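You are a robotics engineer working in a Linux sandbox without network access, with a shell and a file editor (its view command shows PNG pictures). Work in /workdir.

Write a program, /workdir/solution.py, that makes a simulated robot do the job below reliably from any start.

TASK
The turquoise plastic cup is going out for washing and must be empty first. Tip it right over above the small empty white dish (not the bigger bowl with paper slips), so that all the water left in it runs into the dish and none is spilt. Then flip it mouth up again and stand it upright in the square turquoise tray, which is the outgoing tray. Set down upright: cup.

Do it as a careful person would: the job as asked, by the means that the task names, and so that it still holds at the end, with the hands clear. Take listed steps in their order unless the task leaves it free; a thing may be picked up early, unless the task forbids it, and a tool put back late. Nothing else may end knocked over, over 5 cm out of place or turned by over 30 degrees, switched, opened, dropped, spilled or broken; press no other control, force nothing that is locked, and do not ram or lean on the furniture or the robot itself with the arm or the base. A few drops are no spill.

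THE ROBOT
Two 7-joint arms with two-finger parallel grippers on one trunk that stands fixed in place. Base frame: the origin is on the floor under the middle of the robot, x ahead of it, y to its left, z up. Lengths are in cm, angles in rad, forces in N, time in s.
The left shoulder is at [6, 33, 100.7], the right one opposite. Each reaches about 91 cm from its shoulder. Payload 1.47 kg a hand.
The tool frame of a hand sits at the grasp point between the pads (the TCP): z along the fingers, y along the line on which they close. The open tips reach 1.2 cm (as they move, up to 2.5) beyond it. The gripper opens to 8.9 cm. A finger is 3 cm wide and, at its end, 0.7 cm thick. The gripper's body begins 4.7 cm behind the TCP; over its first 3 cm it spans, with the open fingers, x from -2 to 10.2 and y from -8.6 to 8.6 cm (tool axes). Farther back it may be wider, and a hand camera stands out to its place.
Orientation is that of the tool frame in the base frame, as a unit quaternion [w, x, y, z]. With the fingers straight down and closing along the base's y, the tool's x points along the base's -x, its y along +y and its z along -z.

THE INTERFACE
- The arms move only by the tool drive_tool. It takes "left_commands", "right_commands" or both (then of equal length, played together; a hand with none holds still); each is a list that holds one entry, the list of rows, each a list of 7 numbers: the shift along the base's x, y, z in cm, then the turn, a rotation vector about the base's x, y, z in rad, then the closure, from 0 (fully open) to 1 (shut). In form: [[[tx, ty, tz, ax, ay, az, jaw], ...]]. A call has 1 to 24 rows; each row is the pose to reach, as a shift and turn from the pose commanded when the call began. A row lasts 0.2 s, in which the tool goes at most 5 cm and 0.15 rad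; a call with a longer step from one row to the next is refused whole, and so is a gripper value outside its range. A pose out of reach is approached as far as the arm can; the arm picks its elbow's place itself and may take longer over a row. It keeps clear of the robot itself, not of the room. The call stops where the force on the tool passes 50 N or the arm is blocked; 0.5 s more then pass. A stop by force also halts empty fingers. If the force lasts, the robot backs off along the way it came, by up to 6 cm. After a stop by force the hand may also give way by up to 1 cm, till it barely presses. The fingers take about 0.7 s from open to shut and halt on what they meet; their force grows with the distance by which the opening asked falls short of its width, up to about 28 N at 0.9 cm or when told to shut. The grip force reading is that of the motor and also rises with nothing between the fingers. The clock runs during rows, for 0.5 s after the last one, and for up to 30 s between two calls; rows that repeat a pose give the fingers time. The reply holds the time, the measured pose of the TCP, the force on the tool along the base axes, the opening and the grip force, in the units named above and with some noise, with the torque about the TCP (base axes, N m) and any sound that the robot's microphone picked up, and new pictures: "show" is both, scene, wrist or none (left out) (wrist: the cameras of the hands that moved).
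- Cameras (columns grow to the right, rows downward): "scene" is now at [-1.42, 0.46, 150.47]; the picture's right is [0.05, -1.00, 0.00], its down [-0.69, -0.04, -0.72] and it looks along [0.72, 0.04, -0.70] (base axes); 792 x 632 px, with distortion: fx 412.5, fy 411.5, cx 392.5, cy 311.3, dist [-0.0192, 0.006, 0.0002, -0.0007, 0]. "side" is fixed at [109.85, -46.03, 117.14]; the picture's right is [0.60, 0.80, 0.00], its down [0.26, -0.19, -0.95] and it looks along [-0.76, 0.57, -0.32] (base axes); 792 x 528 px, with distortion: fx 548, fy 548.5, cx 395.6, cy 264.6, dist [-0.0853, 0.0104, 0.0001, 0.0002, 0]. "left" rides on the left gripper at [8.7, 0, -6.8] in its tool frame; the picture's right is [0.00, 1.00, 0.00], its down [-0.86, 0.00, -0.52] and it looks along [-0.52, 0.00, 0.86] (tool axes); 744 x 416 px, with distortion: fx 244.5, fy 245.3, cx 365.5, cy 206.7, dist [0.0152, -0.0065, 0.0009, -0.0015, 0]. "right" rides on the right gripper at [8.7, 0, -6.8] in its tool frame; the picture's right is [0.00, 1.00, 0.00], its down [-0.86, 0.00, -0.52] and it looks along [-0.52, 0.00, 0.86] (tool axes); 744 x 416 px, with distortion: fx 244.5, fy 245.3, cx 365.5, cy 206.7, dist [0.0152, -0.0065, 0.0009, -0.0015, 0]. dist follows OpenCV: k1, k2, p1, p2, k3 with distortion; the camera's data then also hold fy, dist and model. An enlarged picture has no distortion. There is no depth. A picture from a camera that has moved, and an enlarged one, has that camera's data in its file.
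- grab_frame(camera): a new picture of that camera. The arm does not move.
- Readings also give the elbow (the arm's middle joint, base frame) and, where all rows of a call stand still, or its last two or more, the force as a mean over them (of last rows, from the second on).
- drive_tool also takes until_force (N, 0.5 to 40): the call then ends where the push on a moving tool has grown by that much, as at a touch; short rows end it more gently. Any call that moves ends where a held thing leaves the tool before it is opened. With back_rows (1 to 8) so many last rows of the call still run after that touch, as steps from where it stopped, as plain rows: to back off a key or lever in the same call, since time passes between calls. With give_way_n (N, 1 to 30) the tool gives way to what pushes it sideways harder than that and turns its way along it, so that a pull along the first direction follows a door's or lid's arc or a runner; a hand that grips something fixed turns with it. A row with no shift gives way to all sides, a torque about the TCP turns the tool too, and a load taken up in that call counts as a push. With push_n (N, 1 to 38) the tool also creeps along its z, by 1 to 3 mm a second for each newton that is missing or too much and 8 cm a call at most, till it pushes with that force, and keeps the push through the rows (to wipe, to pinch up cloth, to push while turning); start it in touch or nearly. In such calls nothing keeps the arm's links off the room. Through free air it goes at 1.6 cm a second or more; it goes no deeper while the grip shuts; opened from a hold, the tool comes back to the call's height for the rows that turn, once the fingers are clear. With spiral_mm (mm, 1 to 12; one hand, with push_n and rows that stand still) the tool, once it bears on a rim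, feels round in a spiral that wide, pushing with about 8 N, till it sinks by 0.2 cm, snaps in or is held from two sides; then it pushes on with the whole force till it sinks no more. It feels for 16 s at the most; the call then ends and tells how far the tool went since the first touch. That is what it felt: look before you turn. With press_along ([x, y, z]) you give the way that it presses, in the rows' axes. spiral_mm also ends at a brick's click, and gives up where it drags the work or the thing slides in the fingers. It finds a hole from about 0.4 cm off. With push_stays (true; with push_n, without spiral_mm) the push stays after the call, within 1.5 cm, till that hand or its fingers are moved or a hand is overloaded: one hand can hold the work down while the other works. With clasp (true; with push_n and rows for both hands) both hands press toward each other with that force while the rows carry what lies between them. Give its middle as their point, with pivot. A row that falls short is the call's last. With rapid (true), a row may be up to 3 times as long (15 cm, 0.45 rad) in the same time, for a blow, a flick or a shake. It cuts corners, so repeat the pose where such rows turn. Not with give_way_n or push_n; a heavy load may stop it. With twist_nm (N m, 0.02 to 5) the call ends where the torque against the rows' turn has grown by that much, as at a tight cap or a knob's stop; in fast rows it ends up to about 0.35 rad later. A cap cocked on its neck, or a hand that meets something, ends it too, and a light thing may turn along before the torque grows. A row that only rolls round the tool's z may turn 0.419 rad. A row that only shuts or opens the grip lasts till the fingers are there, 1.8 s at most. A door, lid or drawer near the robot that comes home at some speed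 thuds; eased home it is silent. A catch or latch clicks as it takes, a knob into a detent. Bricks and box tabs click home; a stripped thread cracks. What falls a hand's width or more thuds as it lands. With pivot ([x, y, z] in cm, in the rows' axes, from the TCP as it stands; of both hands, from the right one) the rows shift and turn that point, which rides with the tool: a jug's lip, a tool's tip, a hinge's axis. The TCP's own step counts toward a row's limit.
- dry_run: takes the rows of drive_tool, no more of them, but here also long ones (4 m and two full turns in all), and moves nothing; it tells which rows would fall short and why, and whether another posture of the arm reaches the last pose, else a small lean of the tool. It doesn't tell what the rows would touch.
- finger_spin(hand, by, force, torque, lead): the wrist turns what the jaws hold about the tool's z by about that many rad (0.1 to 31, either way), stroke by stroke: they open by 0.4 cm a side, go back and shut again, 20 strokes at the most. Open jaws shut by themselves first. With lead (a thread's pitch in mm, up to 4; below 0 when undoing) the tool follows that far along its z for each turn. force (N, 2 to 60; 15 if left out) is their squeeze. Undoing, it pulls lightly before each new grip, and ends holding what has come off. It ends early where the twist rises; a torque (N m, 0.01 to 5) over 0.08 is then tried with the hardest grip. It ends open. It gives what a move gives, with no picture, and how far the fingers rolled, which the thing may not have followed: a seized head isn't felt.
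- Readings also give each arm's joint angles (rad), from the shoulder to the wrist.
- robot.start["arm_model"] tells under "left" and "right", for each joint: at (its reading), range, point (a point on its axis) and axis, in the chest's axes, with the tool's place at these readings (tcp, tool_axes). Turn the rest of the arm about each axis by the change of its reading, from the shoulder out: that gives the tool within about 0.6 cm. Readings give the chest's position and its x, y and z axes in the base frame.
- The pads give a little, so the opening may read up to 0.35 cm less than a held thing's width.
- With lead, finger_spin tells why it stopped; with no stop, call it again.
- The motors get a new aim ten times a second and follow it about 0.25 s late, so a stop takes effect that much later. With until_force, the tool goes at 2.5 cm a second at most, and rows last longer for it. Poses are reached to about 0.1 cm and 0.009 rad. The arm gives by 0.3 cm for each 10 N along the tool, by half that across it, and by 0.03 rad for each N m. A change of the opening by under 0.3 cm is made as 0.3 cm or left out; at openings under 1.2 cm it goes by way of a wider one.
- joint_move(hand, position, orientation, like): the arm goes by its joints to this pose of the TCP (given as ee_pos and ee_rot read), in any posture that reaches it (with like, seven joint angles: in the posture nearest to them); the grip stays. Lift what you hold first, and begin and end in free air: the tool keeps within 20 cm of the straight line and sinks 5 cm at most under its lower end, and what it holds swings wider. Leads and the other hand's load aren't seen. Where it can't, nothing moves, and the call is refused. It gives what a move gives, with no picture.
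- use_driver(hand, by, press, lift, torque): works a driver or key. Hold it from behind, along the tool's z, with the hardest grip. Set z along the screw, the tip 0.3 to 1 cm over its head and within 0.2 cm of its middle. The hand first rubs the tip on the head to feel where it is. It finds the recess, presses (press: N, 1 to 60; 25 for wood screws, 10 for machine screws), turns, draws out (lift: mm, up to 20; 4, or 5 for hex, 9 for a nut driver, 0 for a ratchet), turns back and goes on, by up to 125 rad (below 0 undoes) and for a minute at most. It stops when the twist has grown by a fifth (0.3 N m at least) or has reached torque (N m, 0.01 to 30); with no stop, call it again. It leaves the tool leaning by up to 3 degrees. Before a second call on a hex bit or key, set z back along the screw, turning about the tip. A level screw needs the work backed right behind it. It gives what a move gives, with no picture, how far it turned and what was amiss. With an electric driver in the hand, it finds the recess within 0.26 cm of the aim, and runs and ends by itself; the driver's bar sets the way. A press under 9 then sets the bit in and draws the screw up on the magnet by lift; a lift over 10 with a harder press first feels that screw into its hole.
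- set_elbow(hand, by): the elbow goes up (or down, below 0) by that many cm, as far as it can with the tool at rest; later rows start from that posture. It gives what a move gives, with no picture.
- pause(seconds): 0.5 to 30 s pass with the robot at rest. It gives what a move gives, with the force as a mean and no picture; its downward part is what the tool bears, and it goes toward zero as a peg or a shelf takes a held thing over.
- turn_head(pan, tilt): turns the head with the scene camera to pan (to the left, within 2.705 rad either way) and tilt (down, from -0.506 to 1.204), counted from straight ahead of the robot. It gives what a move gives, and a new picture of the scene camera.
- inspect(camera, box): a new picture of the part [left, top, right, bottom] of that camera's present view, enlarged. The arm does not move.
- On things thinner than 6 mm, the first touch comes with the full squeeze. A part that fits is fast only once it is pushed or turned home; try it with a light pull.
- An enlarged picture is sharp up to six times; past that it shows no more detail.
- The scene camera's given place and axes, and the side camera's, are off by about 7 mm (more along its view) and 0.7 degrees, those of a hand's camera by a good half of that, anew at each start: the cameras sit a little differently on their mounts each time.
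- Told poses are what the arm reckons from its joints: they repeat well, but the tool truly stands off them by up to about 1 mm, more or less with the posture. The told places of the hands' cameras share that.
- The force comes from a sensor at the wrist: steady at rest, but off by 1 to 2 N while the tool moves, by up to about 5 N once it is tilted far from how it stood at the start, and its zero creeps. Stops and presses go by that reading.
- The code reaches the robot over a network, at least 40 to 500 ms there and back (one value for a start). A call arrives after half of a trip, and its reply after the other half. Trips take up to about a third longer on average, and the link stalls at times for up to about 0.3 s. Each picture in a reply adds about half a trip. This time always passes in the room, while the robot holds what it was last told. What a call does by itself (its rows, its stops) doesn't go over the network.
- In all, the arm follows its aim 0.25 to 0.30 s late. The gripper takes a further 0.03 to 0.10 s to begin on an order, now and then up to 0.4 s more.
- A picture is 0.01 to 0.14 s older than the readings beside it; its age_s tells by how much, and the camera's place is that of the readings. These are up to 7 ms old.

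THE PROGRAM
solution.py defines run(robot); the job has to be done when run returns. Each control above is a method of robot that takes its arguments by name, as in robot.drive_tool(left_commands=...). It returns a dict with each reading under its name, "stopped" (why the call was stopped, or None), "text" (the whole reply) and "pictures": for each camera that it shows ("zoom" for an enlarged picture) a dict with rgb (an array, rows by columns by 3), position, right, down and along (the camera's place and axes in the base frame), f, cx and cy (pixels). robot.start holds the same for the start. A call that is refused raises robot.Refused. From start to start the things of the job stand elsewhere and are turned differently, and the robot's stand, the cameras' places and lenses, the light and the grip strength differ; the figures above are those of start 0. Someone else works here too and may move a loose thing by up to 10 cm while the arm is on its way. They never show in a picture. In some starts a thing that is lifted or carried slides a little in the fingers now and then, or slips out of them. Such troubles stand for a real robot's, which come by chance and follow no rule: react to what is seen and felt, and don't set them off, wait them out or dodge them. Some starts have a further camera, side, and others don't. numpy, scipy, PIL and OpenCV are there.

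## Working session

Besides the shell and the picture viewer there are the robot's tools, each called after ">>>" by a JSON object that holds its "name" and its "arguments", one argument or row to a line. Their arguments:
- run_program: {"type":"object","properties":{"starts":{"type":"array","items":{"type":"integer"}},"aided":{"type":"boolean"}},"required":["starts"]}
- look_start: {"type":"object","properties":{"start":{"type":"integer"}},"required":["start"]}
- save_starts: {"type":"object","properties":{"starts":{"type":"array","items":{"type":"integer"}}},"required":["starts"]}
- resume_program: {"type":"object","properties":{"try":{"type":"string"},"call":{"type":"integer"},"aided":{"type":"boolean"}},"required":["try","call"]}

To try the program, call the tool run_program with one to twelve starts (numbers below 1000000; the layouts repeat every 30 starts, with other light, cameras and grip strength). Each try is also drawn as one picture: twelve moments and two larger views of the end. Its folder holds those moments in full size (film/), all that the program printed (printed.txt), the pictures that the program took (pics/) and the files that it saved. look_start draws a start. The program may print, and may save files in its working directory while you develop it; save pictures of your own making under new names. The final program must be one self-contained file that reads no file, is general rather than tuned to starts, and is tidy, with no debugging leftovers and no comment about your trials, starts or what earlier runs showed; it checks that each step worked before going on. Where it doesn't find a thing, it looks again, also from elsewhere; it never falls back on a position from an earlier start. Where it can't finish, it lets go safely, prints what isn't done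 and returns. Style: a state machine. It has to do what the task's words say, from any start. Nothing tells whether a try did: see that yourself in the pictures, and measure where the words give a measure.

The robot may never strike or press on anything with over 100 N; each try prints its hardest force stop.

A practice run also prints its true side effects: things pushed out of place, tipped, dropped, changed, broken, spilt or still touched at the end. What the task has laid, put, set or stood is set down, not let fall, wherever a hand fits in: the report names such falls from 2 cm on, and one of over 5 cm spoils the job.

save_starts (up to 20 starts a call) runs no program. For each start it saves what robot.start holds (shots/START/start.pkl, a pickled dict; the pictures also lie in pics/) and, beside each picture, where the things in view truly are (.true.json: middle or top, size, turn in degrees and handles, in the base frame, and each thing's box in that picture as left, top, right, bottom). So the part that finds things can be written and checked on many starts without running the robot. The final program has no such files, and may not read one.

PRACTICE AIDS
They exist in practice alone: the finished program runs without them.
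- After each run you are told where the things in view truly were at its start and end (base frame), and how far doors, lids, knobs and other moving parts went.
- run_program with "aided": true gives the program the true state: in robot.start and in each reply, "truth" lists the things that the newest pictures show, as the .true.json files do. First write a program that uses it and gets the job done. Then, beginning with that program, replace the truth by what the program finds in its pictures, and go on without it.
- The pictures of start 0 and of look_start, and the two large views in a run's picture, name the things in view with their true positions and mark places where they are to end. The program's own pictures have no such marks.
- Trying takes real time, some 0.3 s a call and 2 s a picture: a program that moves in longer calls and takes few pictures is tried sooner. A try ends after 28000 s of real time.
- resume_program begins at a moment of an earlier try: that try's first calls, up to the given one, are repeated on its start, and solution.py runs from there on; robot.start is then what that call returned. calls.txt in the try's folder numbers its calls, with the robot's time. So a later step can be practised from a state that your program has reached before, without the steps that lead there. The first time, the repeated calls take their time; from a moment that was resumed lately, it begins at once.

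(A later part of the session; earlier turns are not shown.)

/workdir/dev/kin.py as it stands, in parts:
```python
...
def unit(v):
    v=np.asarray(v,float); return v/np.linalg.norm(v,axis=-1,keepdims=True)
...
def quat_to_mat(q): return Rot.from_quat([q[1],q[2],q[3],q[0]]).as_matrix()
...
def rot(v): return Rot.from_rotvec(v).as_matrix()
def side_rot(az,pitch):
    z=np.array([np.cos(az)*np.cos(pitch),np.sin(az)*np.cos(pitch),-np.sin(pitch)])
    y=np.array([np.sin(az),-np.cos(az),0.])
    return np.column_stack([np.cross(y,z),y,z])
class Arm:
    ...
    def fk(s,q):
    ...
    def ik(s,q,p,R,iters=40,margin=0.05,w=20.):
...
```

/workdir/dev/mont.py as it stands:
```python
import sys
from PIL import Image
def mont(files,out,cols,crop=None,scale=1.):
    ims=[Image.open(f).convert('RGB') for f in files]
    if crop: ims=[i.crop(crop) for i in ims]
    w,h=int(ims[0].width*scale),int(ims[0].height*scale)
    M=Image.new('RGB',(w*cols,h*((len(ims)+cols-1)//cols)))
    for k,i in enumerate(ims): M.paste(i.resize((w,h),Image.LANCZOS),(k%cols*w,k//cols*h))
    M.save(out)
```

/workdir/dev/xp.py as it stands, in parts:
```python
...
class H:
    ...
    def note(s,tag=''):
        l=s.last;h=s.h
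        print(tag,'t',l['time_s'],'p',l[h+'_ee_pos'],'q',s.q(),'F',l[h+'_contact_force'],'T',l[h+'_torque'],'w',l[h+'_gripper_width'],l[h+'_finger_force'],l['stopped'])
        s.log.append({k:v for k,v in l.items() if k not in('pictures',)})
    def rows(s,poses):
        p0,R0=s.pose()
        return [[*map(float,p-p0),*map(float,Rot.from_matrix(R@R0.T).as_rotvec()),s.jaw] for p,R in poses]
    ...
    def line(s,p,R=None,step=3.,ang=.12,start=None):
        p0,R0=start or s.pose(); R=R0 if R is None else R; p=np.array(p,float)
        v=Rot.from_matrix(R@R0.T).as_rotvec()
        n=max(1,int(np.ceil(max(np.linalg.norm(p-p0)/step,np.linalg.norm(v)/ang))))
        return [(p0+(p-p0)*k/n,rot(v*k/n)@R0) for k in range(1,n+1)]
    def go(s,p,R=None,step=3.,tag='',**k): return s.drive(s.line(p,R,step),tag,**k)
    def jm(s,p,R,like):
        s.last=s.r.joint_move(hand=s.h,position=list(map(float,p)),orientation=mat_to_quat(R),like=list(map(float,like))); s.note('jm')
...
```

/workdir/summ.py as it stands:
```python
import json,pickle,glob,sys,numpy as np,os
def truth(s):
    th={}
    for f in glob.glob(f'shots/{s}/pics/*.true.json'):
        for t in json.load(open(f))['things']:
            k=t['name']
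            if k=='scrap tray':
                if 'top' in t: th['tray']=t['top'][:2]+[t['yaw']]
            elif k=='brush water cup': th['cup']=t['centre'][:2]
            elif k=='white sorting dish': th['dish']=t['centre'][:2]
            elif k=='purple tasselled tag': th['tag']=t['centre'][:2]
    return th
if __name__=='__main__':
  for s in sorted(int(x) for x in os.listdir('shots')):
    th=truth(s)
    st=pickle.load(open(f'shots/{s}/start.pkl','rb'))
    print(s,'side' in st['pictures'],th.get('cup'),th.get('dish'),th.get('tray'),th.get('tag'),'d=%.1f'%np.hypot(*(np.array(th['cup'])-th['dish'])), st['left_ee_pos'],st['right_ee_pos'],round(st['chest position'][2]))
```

View /workdir/pics/a.png

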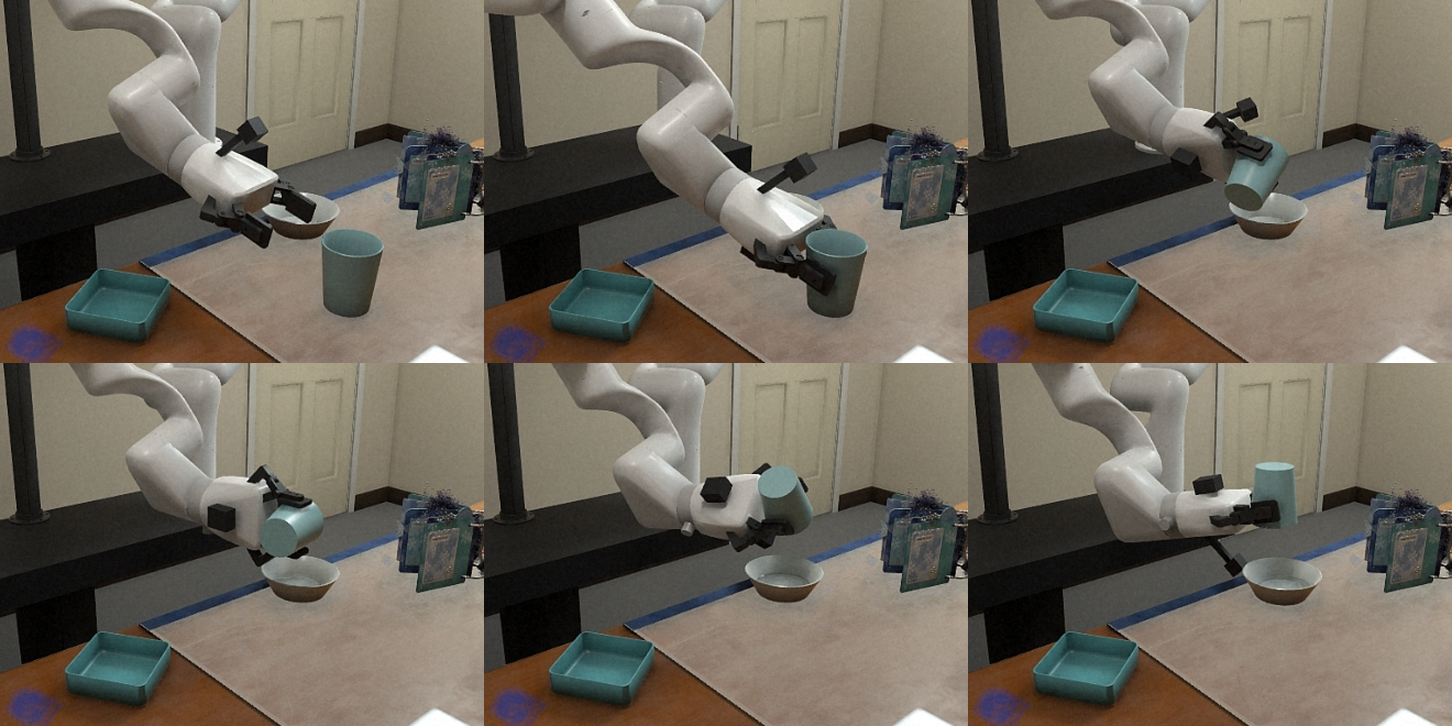

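View /workdir/pics/b.png

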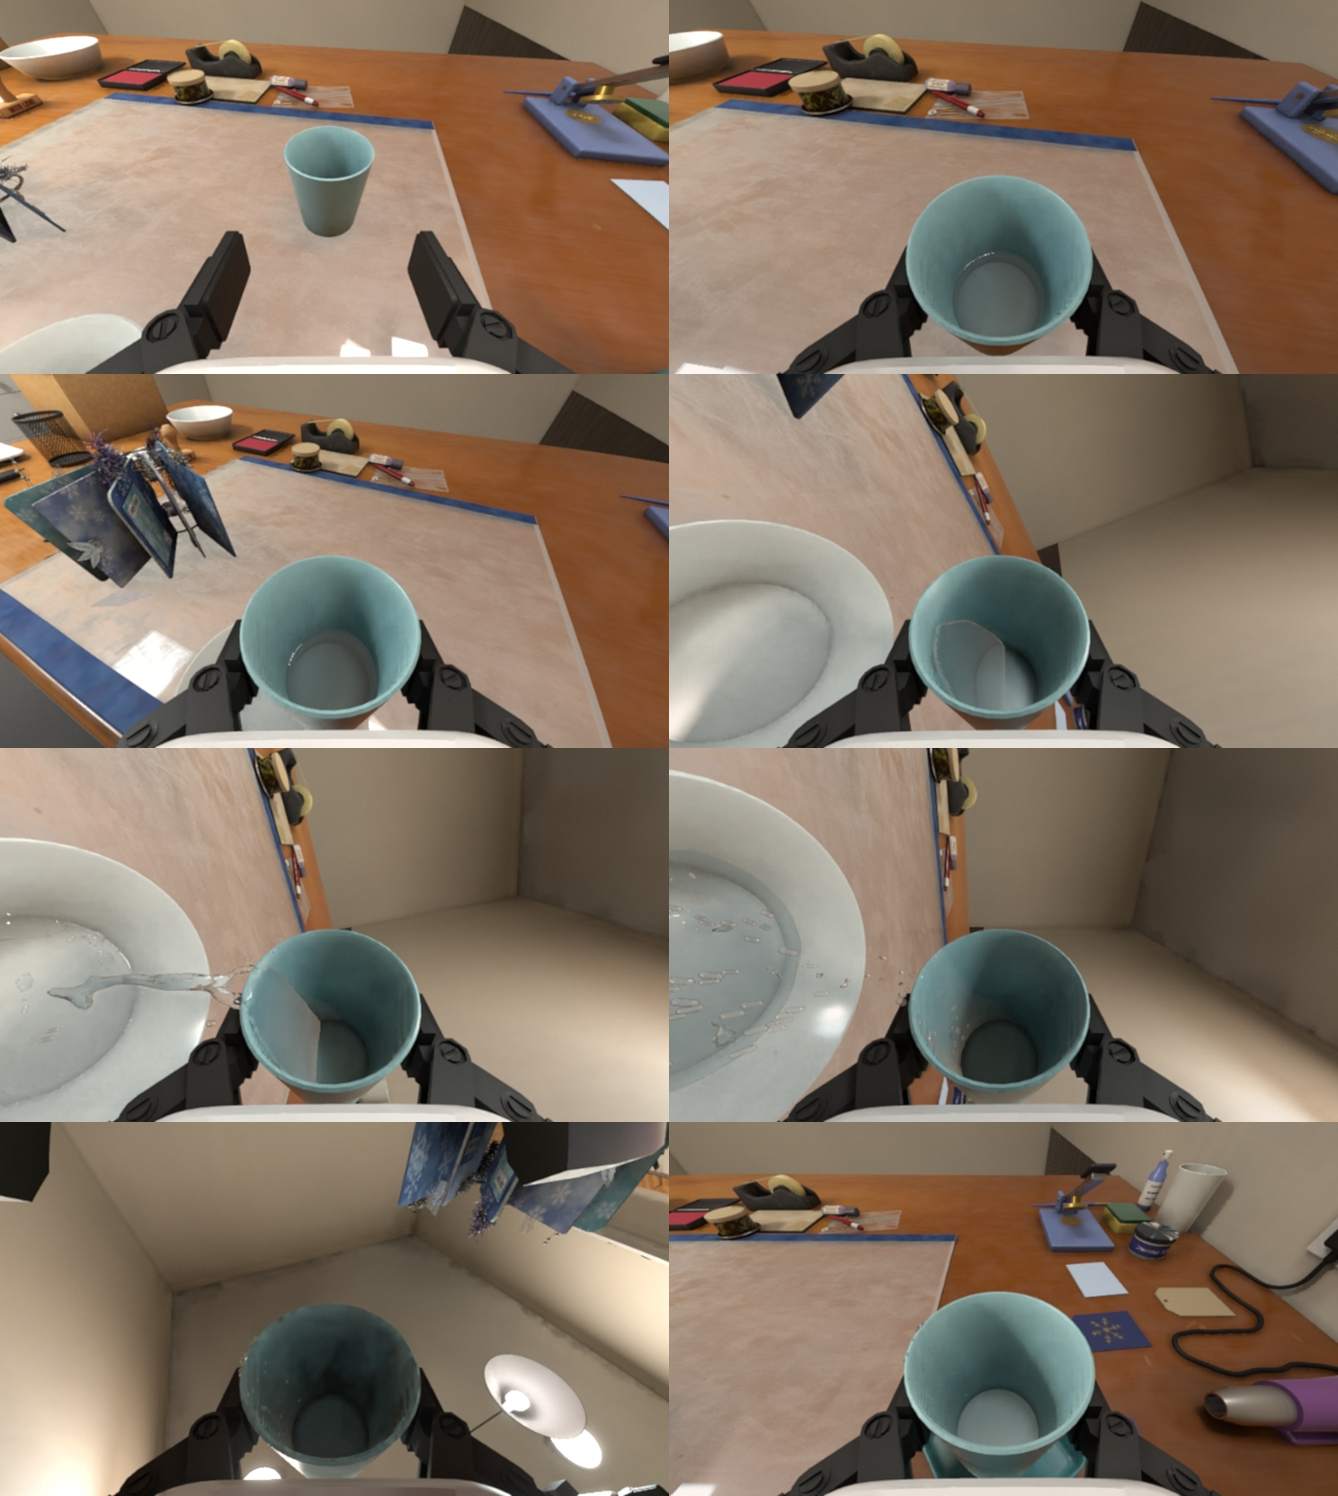

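```bash
cd /workdir; cat > solution.py <<'E'
import sys; sys.path.insert(0,'/workdir/dev')
from xp import *
def run(robot):
    st=robot.start
    L=H(robot,'left'); A=H(robot,'right'); arm=Arm(st,'right')
    L.go([30,55,118],tag='L')
    out=[]
    R=side_rot(np.radians(48),0); p=np.array([72,-2,112.])
    q,err=arm.ik(np.array([.4,.9,0,1.3,0,-.7,0]),p,R); print(q,err)
    A.jm(p,R,q[0]); out.append(robot.grab_frame(camera='side'))
    print(robot.dry_run(right_commands=[A.rows([(p+[30,0,0],R),(p+[0,0,0],R),(p+[0,0,-50],R)])]))
    A.jaw=.25; A.go(p,R@rot([0,0,np.pi/2])); out.append(robot.grab_frame(camera='side'))
    A.go(p,R)
    R=side_rot(np.radians(20),.25)
    q,err=arm.ik(np.array([.65,.9,0,1.52,-2.4,.7,2.67]),p,R); print(q,err)
    A.jm(p,R,q[0]); out.append(robot.grab_frame(camera='side'));out.append(robot.grab_frame(camera='scene'))
    A.last=robot.set_elbow(hand='right',by=5); A.note('elbow'); print(A.last['text'])
    A.go(p+[0,0,1],tag='after')
    pickle.dump((st,out),open('log.pkl','wb'))
E
```

```text
(no output)
```

>>> {"name": "run_program", "arguments": {
  "starts": [0],
  "aided": true
}}

```text
start 0: the program ran to its end; ended at 23 s after 12 calls; force stops 0; side effects: none; picture: runs/004_start0/film.png
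truly, at the start (base frame, cm): brush water cup middle [70.9, 6.9, 79.9], turned -40.0 degrees; white sorting dish middle [52.4, 18.0, 77.4], turned -139.0 degrees; scrap tray top [55.1, -15.8, 75.4], turned -144.0 degrees; scrap tray middle [55.1, -15.8, 76.5], turned -144.0 degrees; purple tasselled tag middle [61.0, 40.5, 83.2], turned -90.0 degrees
truly, at the end (base frame, cm): brush water cup middle [70.9, 6.9, 79.9], turned -40.0 degrees; white sorting dish middle [52.4, 18.0, 77.4], turned -139.0 degrees; scrap tray top [55.1, -15.8, 75.4], turned -144.0 degrees; scrap tray middle [55.1, -15.8, 76.5], turned -144.0 degrees
.45 -0.55 -1.26  1.28] F [3.0, -1.5, 1.0] T [-0.14, 0.05, 0.52] w 8.9 0.1 None
{'stopped': None, 'text': 'right hand would fall short: row 1, 2 (row 1: the arm is stretched; short by 12.4 cm and 0.0 rad; another posture of the arm reaches the last pose)', 'right hand would fall short': 'row 1, 2 (row 1: the arm is stretched; short by 12.4 cm and 0.0 rad; another posture of the arm reaches the last pose)', 'truth': [{'name': 'brush water cup', 'centre': [70.9, 6.9, 79.9], 'size': [7.2, 7.0, 8.5], 'yaw': -40.0, 'tilt': 0, 'foot_top_z': [75.6, 84.1]}, {'name': 'white sorting dish', 'centre': [52.4, 18.0, 77.4], 'size': [12.0, 11.7, 3.6], 'yaw': -139.0, 'tilt': 0, 'foot_top_z': [75.6, 79.2]}, {'name': 'scrap tray', 'top': [55.1, -15.8, 75.4], 'size': [9.4, 9.4], 'yaw': -144.0}, {'name': 'scrap tray', 'centre': [55.1, -15.8, 76.5], 'size': [10.0, 10.0, 3.0], 'yaw': -144.0, 'tilt': 0, 'foot_top_z': [75.0, 78.0]}], 'pictures': {}}
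 t 12.7 p [72.0, -2.08, 111.96] q [ 0.62  0.77 -0.69  1.51 -0.75 -1.1   2.57] F [3.5, -1.5, 1.1] T [-0.15, 0.07, 0.56] w 6.69 0.0 None
 t 16.6 p [71.96, -1.94, 111.94] q [ 0.82  0.98 -1.13  1.46 -0.56 -1.25  1.26] F [3.5, -1.4, 1.0] T [-0.12, 0.07, 0.56] w 6.69 0.2 None
[[ 0.48  0.36 -0.11  1.49 -2.52  0.03  2.56]] [0.]
jm t 19.7 p [71.95, -2.03, 111.97] q [ 0.48  0.36 -0.11  1.49 -2.54  0.04  2.58] F [1.5, -1.4, 0.4] T [-0.01, 0.05, 0.3] w 6.69 0.0 None
elbow t 21.4 p [71.95, -2.02, 111.96] q [ 0.48  0.36 -0.11  1.49 -2.54  0.04  2.58] F [1.6, -1.2, 0.3] T [-0.01, 0.04, 0.28] w 6.69 0.1 None
time_s: 21.4
left_ee_pos: [30.04, 55.03, 118.04]
left_ee_rot: [-0.001, 0.001, 1.0, -0.001]
left_contact_force: [-0.1, 0.2, 0.1]
left_torque: [-0.03, -0.02, 0.0]
left_gripper_width: 8.9
left_finger_force: 0.0
left_joint angles: [1.173, -1.145, -0.66, 1.728, -0.819, 2.274, -2.885]
left_elbow: [-0.71, 57.31, 116.61]
right_ee_pos: [71.95, -2.02, 111.96]
right_ee_rot: [-0.107, 0.777, 0.137, 0.605]
right_contact_force: [1.6, -1.2, 0.3]
right_torque: [-0.01, 0.04, 0.28]
right_gripper_width: 6.69
right_finger_force: 0.1
right_joint angles: [0.483, 0.363, -0.108, 1.491, -2.536, 0.037, 2.583]
right_elbow: [19.8, -26.41, 126.21]
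right hand out of reach, approached as far as the arm can: row 1
chest position: [0.01, -0.01, 100.72]
chest axes: [[1.0, 0.0, 0.0], [0.0, 1.0, 0.0], [0.0, 0.0, 1.0]]
head pan, tilt: [0.052, 0.77]
after t 22.4 p [72.03, -2.03, 112.99] q [ 0.51  0.36 -0.15  1.47 -2.48  0.01  2.54] F [1.5, -1.5, 0.2] T [0.0, 0.03, 0.32] w 6.69 0.1 None
```

```bash
cd /workdir; cat >> dev/kin.py <<'E'

import cv2
class Cam:
    def __init__(s,pic):
        s.rgb=pic['rgb']; s.pos=np.array(pic['position'],float)
        s.R=Rot.from_matrix(np.column_stack([pic['right'],pic['down'],pic['along']])).as_matrix()
        s.f=np.array([pic['f'],pic.get('fy',pic['f'])]); s.c=np.array([pic['cx'],pic['cy']]); s.dist=np.array(pic.get('dist',np.zeros(5)),float)
    def project(s,P):
        c=(np.asarray(P,float)-s.pos)@s.R; x,y=c[...,0]/c[...,2],c[...,1]/c[...,2]
        k1,k2,p1,p2,k3=s.dist; r=x*x+y*y; g=1+r*(k1+r*(k2+r*k3))
        return np.stack([x*g+2*p1*x*y+p2*(r+2*x*x),y*g+p1*(r+2*y*y)+2*p2*x*y],-1)*s.f+s.c
    def rays(s,uv):
        K=np.array([[s.f[0],0,s.c[0]],[0,s.f[1],s.c[1]],[0,0,1]])
        n=cv2.undistortPoints(np.asarray(uv,float).reshape(-1,1,2),K,s.dist).reshape(-1,2)
        return unit(np.c_[n,np.ones(len(n))]@s.R.T)
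E
cat > dev/t2.py <<'E'
import pickle,sys; sys.path.insert(0,'dev')
from kin import *
st,out=pickle.load(open('runs/004_start0/log.pkl','rb'))
ims=[]
for k,o in enumerate(out[:3]):
    c=Cam(o['pictures']['side']); p=np.array(o['right_ee_pos']); R=quat_to_mat(o['right_ee_rot'])
    S=18; zs=np.arange(-52*S,6*S)/S; xs=np.arange(13*S,-14*S,-1)/S
    if k==1: xs=np.arange(10*S,-10*S,-1)/S
    if k==2: xs=np.arange(17*S,-8*S,-1)/S
    up=R[:,1] if k==1 else R[:,0]
    if up[2]<0: up=-up
    P=p+zs[None,:,None]*R[:,2]+xs[:,None,None]*up
    uv=c.project(P).astype(np.float32)
    im=cv2.remap(c.rgb,uv[...,0],uv[...,1],cv2.INTER_CUBIC); im=(255*(im/255.)**.6).astype(np.uint8)
    for z in range(-50,6,5):
        u=int((z+52)*S); cv2.line(im,(u,0),(u,len(xs)),(0,200,0),1); cv2.putText(im,str(z),(u+2,12),0,.45,(255,255,0))
    for x in range(-10,17,5):
        v=int((xs[0]-x)*S); cv2.line(im,(0,v),(len(zs),v),(0,200,0),1); cv2.putText(im,str(x),(2,v-2),0,.45,(255,255,0))
    print((c.pos-p)@R)
    ims.append(im)
cv2.imwrite('pics/a.png',np.vstack(ims)[...,::-1])
E
python3 dev/t2.py
```

```text
Traceback (most recent call last):
  File "/workdir/dev/t2.py", line 6, in <module>
    c=Cam(o['pictures']['side']); p=np.array(o['right_ee_pos']); R=quat_to_mat(o['right_ee_rot'])
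                                             ~^^^^^^^^^^^^^^^^
KeyError: 'right_ee_pos'
```

View /workdir/pics/a.png

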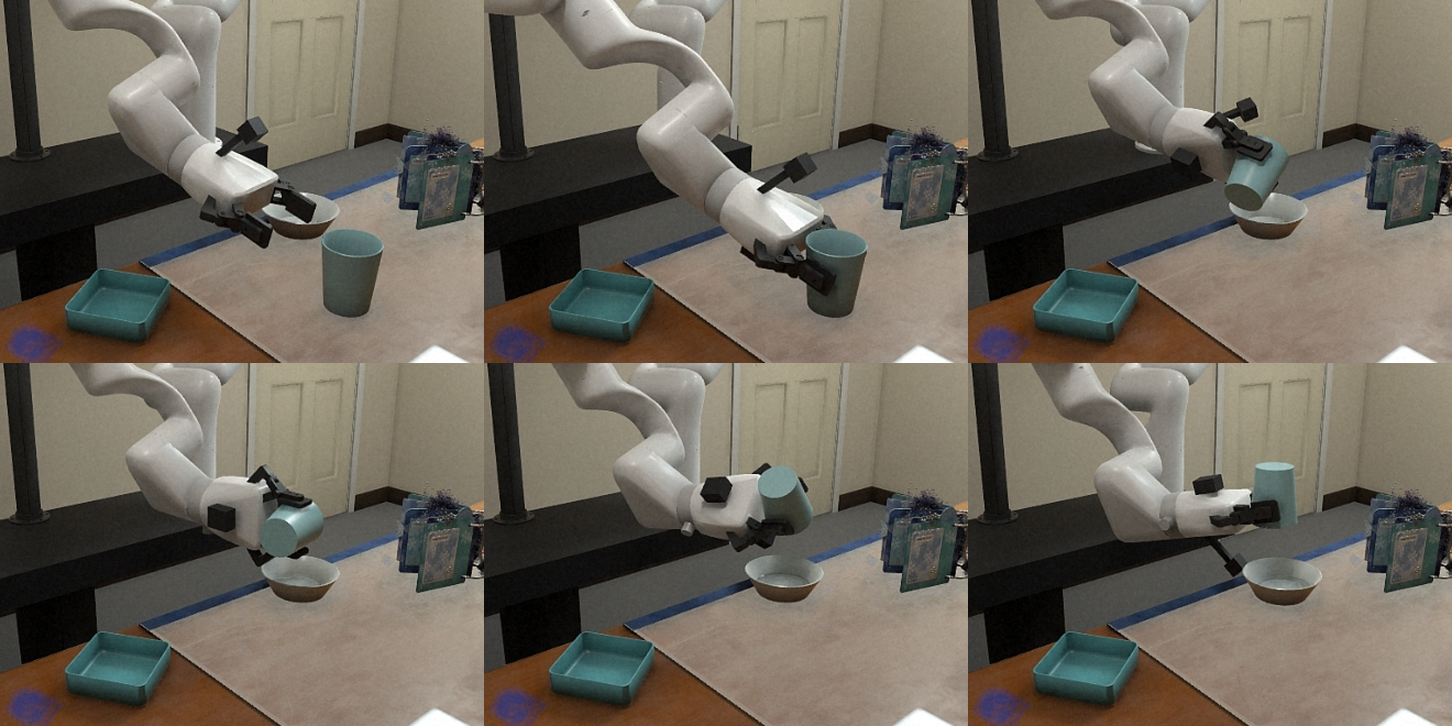

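```bash
cd /workdir; python3 - <<'E'
s=open('dev/t2.py').read()
s=s.replace("p=np.array(o['right_ee_pos']); R=quat_to_mat(o['right_ee_rot'])","p=np.array([72,-2,112.]); R=[side_rot(np.radians(48),0),side_rot(np.radians(48),0)@rot([0,0,np.pi/2]),side_rot(np.radians(20),.25)][k]")
open('dev/t2.py','w').write(s)
E
python3 dev/t2.py && echo ok
```

```text
[ 5.14       57.58985224 -7.39407322]
[57.58985224 -5.14       -7.39407322]
[10.05402437 54.32012852 18.59901158]
ok
```

View /workdir/pics/a.png

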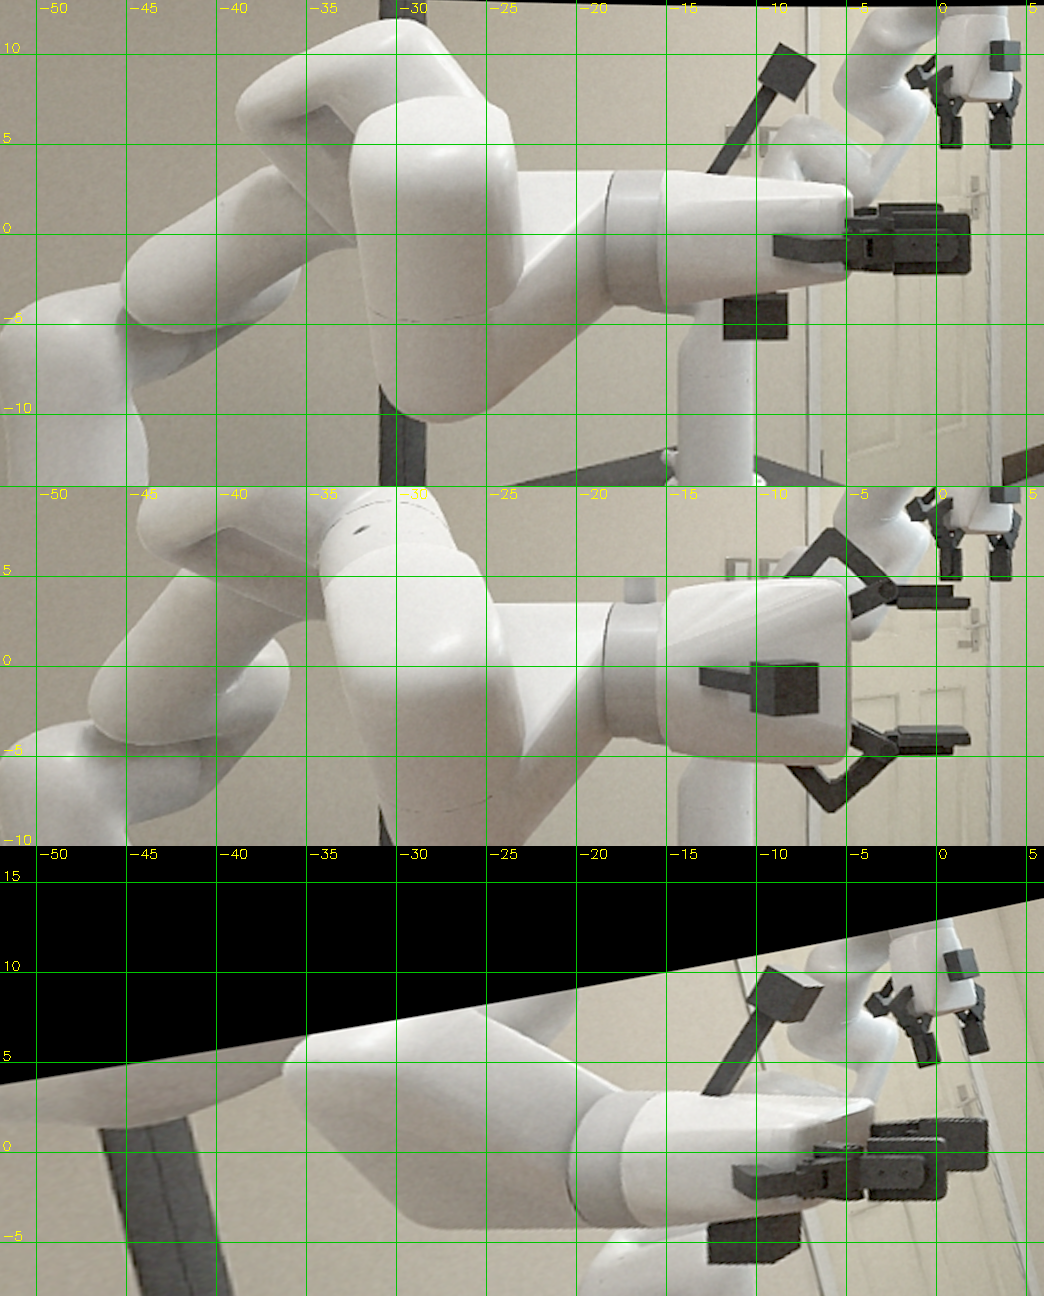

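```bash
cd /workdir; cat > dev/t3.py <<'E'
import pickle,sys; sys.path.insert(0,'dev')
from kin import *
np.set_printoptions(precision=2,suppress=True,linewidth=200)
st=pickle.load(open('shots/0/start.pkl','rb')); a=Arm(st,'right')
log=pickle.load(open('runs/003_start0/log.pkl','rb'))
q=np.array(log[0]['right_joint angles'])
for l0,l1 in zip(log,log[1:]):
    p0,R0=np.array(l0['right_ee_pos']),quat_to_mat(l0['right_ee_rot']); p1,R1=np.array(l1['right_ee_pos']),quat_to_mat(l1['right_ee_rot'])
    v=Rot.from_matrix(R1@R0.T).as_rotvec()
    q1=np.array(l0['right_joint angles'])
    for k in range(1,21):
        q,e=a.ik(q,p0+(p1-p0)*k/20,rot(v*k/20)@R0,5,margin=.02)
        q1,e1=a.ik(q1,p0+(p1-p0)*k/20,rot(v*k/20)@R0,5,margin=.02)
    t=np.array(l1['right_joint angles'])
    print(t,q[0]-t,q1[0]-t,a.fk(t)[0][0]-p1)
E
python3 dev/t3.py
```

```text
[ 0.75  0.62 -0.01  1.94 -2.38  0.85  2.74] [ 0.02  0.   -0.03 -0.    0.   -0.01  0.01] [ 0.02  0.   -0.03 -0.    0.   -0.01  0.01] [-0.03  0.03  0.02]
[ 0.65  0.9  -0.01  1.52 -2.4   0.7   2.67] [ 0.03  0.   -0.04 -0.    0.01 -0.02  0.02] [ 0.01  0.   -0.02 -0.    0.01 -0.01  0.01] [-0.    0.03  0.07]
[ 0.64  0.9  -0.01  1.52 -2.4   0.7   2.67] [ 0.03  0.   -0.04 -0.    0.01 -0.02  0.02] [ 0.  0.  0. -0. -0.  0. -0.] [ 0.07 -0.14 -0.  ]
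[ 0.63  0.73  0.    1.57 -2.31  0.62  2.54] [ 0.05  0.   -0.06 -0.    0.01 -0.02  0.03] [ 0.01  0.   -0.02 -0.    0.   -0.    0.01] [ 0.04 -0.    0.07]
[ 0.63  0.73  0.    1.57 -2.31  0.62  2.54] [ 0.05  0.   -0.06 -0.    0.01 -0.02  0.03] [ 0.  0.  0.  0. -0.  0.  0.] [ 0.07 -0.05  0.12]
[ 0.8   0.54  0.07  1.99 -2.52  0.79  2.75] [ 0.04  0.   -0.04 -0.    0.   -0.01  0.02] [-0.02  0.    0.03  0.   -0.    0.01 -0.01] [ 0.03 -0.05 -0.01]
[ 0.91  0.55 -0.01  1.98 -2.34  0.86  2.18] [ 0.05  0.   -0.05 -0.    0.01 -0.02  0.02] [ 0.01  0.   -0.01 -0.    0.   -0.    0.  ] [ 0.02 -0.04  0.02]
[ 0.97  0.57 -0.04  1.98 -2.27  0.94  1.9 ] [ 0.06  0.   -0.06 -0.    0.01 -0.02  0.02] [ 0.01  0.   -0.01 -0.    0.   -0.    0.  ] [ 0.04 -0.06  0.01]
[ 1.05  0.61 -0.1   1.95 -2.21  1.01  1.65] [ 0.03  0.   -0.04 -0.    0.01 -0.02  0.01] [-0.02 -0.    0.03  0.   -0.01  0.01 -0.01] [ 0.05 -0.07 -0.  ]
[ 1.11  0.65 -0.12  1.93 -2.19  1.09  1.42] [ 0.03  0.   -0.04 -0.    0.01 -0.01  0.01] [ 0.  0. -0.  0.  0.  0.  0.] [-0.05  0.06  0.  ]
[ 1.16  0.69 -0.15  1.91 -2.16  1.16  1.19] [ 0.04  0.   -0.04 -0.    0.01 -0.02  0.01] [ 0.  0. -0. -0. -0. -0.  0.] [ 0.02 -0.05 -0.03]
[ 1.22  0.74 -0.19  1.88 -2.17  1.24  0.89] [ 0.04  0.01 -0.05 -0.    0.02 -0.02  0.01] [ 0.01  0.   -0.   -0.    0.   -0.    0.  ] [ 0.03 -0.07 -0.03]
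[ 1.31  0.78 -0.28  1.88 -2.23  1.3   0.45] [ 0.04  0.01 -0.05 -0.01  0.02 -0.02  0.01] [ 0.01  0.   -0.   -0.    0.   -0.    0.  ] [ 0.05 -0.08  0.02]
[ 1.43  0.84 -0.43  1.9  -2.37  1.29 -0.06] [ 0.03  0.01 -0.03 -0.    0.02 -0.02  0.01] [-0.01 -0.    0.01  0.   -0.01  0.01 -0.01] [0.   0.02 0.1 ]
[ 1.02  0.6  -0.07  1.96 -2.21  1.02  1.64] [ 0.05  0.   -0.06 -0.01  0.01 -0.02  0.02] [ 0.02  0.   -0.02 -0.    0.01 -0.01  0.01] [-0.   -0.05  0.  ]
[ 0.78  0.54  0.09  1.99 -2.52  0.8   2.75] [ 0.05  0.   -0.06 -0.    0.01 -0.01  0.02] [-0.  0.  0.  0.  0.  0. -0.] [-0.    0.02  0.05]
[ 0.58  0.17 -0.07  2.55 -2.52  0.95  2.91] [ 0.08  0.   -0.08 -0.    0.   -0.01  0.01] [ 0.02  0.   -0.02 -0.    0.   -0.    0.  ] [-0.01 -0.06 -0.03]
[ 0.64  0.34 -0.1   2.52 -2.54  1.06  3.01] [ 0.04  0.   -0.03  0.    0.   -0.    0.01] [-0.04 -0.    0.04  0.   -0.    0.01 -0.01] [ 0.07 -0.03  0.04]
[ 0.63  0.4  -0.09  2.51 -2.55  1.09  3.03] [ 0.04  0.   -0.03 -0.    0.01 -0.    0.01] [ 0.01  0.   -0.   -0.    0.    0.    0.  ] [ 0.03 -0.04  0.04]
[ 0.63  0.4  -0.09  2.51 -2.55  1.09  3.03] [ 0.02  0.   -0.02 -0.    0.   -0.    0.01] [ 0.  0.  0.  0. -0.  0.  0.] [ 0.04 -0.03  0.04]
[ 0.71  0.17  0.    2.77 -2.38  1.16  3.  ] [ 0.04  0.   -0.04 -0.    0.   -0.01  0.  ] [ 0.01  0.   -0.01 -0.    0.   -0.    0.  ] [-0.03 -0.03  0.03]
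[ 0.66 -0.32 -0.03  2.81 -2.24  0.83  2.62] [ 0.04 -0.   -0.04  0.   -0.    0.01 -0.01] [ 0.01 -0.   -0.01  0.   -0.    0.   -0.  ] [ 0.02 -0.03  0.  ]
```

```bash
cd /workdir; cat > dev/t4.py <<'E'
import pickle,sys,os; sys.path.insert(0,'dev'); sys.path.insert(0,'.')
from kin import *
from summ import truth
np.set_printoptions(precision=2,suppress=True,linewidth=200)
def col(c,P):
    uv=c.project(P).round().astype(int); h,w=c.rgb.shape[:2]
    ok=(uv[:,0]>=0)&(uv[:,0]<w)&(uv[:,1]>=0)&(uv[:,1]<h)
    if ok.sum()<3: return np.full(3,np.nan)
    v=np.median(c.rgb[uv[ok,1],uv[ok,0]].astype(float),0)+1
    return np.array([np.log(v[0]/v[1]),np.log(v[2]/v[1]),v[1]])
g=np.array([[x,y,0] for x in np.linspace(-1,1,7) for y in np.linspace(-1,1,7)])
res={}
for s in sorted(int(x) for x in os.listdir('shots')):
    st=pickle.load(open(f'shots/{s}/start.pkl','rb')); t=truth(s)
    for cam in ('scene','left','right'):
        c=Cam(st['pictures'][cam])
        o={}
        o['cup']=col(c,np.r_[t['cup'],80]+2*g); o['dish']=col(c,np.r_[t['dish'],78.5]+3.5*g); o['tray']=col(c,np.r_[t['tray'][:2],77]+3*g)
        o['mat']=col(c,np.r_[(np.array(t['cup'])+t['dish'])/2,75.6]+10*g); o['wood']=col(c,np.r_[t['tray'][:2],75]+9*g)
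        if o['mat'][2]>40:
          for k,v in o.items():
            if v[2]>32: res.setdefault((cam,k),[]).append(np.r_[v,v[:2]-o['mat'][:2],v[2]/o['mat'][2]])
for k,v in res.items():
    v=np.array(v); print(k,len(v),'  '.join('%s %s'%(n,np.percentile(v[:,i],[0,10,50,90,100])) for i,n in enumerate(['u','v','G','du','dv','g']) if n not in 'G'))
E
python3 dev/t4.py; python3 -c "
import sys; sys.path.insert(0,'dev')
from mont import *
mont(['shots/%d/pics/000_left.png'%k for k in (2,4,5,13,15,19,22,25,29,31)],'pics/b.png',2,(72,130,672,416),1)
"
```

```text
('scene', 'cup') 34 u [-0.3  -0.22 -0.13 -0.02  0.04]  v [-0.19 -0.17 -0.05  0.    0.03]  du [-0.4  -0.34 -0.26 -0.18 -0.15]  dv [-0.36 -0.03  0.05  0.08  0.11]  g [0.5  0.52 0.56 0.71 1.1 ]
('scene', 'dish') 34 u [-0.09 -0.06 -0.03  0.05  0.23]  v [-0.31 -0.07 -0.03  0.    0.02]  du [-0.19 -0.17 -0.15 -0.11  0.11]  dv [-0.33  0.04  0.07  0.09  0.1 ]  g [0.28 1.13 1.26 1.34 2.43]
('scene', 'tray') 34 u [-0.5  -0.5  -0.44 -0.35  0.06]  v [-0.17 -0.05  0.    0.04  0.06]  du [-0.63 -0.61 -0.57 -0.52 -0.05]  dv [-0.27  0.08  0.11  0.12  0.14]  g [0.57 0.74 0.9  0.99 1.47]
('scene', 'mat') 34 u [0.07 0.08 0.11 0.17 0.3 ]  v [-0.24 -0.13 -0.11 -0.06  0.3 ]  du [0. 0. 0. 0. 0.]  dv [0. 0. 0. 0. 0.]  g [1. 1. 1. 1. 1.]
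('scene', 'wood') 34 u [0.11 0.19 0.29 0.37 0.46]  v [-0.65 -0.55 -0.42 -0.29 -0.17]  du [-0.01  0.04  0.16  0.26  0.31]  dv [-0.71 -0.41 -0.34 -0.19 -0.1 ]  g [0.44 0.47 0.52 0.57 0.86]
('left', 'cup') 34 u [-0.33 -0.26 -0.18 -0.08 -0.02]  v [-0.15 -0.07 -0.03  0.04  0.09]  du [-0.4  -0.38 -0.3  -0.2  -0.16]  dv [-0.    0.05  0.08  0.11  0.13]  g [0.46 0.51 0.67 0.82 1.14]
('left', 'dish') 34 u [-0.1  -0.08 -0.03  0.01  0.12]  v [-0.14 -0.07 -0.02  0.01  0.06]  du [-0.18 -0.16 -0.14 -0.12  0.01]  dv [-0.03  0.05  0.07  0.1   0.1 ]  g [0.29 1.18 1.24 1.3  1.36]
('left', 'tray') 29 u [-0.58 -0.53 -0.48 -0.43  0.05]  v [-0.04 -0.03  0.    0.05  0.09]  du [-0.62 -0.62 -0.58 -0.55 -0.03]  dv [0.02 0.09 0.11 0.12 0.14]  g [0.26 0.86 0.92 0.97 1.01]
('left', 'mat') 34 u [0.03 0.08 0.11 0.14 0.16]  v [-0.16 -0.15 -0.11 -0.05 -0.03]  du [0. 0. 0. 0. 0.]  dv [0. 0. 0. 0. 0.]  g [1. 1. 1. 1. 1.]
('left', 'wood') 33 u [-0.15  0.05  0.23  0.35  0.4 ]  v [-0.65 -0.55 -0.39 -0.14  0.  ]  du [-0.28 -0.04  0.11  0.23  0.3 ]  dv [-0.49 -0.42 -0.28 -0.08  0.11]  g [0.24 0.38 0.53 0.59 0.63]
('right', 'cup') 29 u [-0.29 -0.22 -0.11 -0.05  0.17]  v [-0.18 -0.15 -0.08  0.    0.01]  du [-0.41 -0.33 -0.22  0.03  0.09]  dv [-0.14 -0.04  0.02  0.09  0.1 ]  g [0.23 0.56 0.58 0.73 0.98]
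('right', 'dish') 22 u [-0.14 -0.04 -0.02  0.04  0.08]  v [-0.1  -0.07 -0.04 -0.02  0.02]  du [-0.17 -0.16 -0.14 -0.05 -0.02]  dv [-0.01  0.02  0.06  0.09  0.1 ]  g [0.23 1.19 1.26 1.32 1.41]
('right', 'tray') 34 u [-0.52 -0.5  -0.43 -0.37 -0.36]  v [-0.07 -0.03  0.    0.05  0.06]  du [-0.64 -0.62 -0.54 -0.32 -0.15]  dv [-0.02  0.08  0.11  0.13  0.14]  g [0.81 0.86 0.94 1.1  1.72]
('right', 'mat') 34 u [-0.24 -0.11  0.12  0.16  0.2 ]  v [-0.18 -0.14 -0.1  -0.06  0.02]  du [0. 0. 0. 0. 0.]  dv [0. 0. 0. 0. 0.]  g [1. 1. 1. 1. 1.]
('right', 'wood') 34 u [0.13 0.19 0.31 0.39 0.41]  v [-0.61 -0.51 -0.31 -0.21 -0.16]  du [0.06 0.09 0.19 0.38 0.59]  dv [-0.53 -0.45 -0.21 -0.09 -0.04]  g [0.44 0.5  0.57 0.69 1.06]
```

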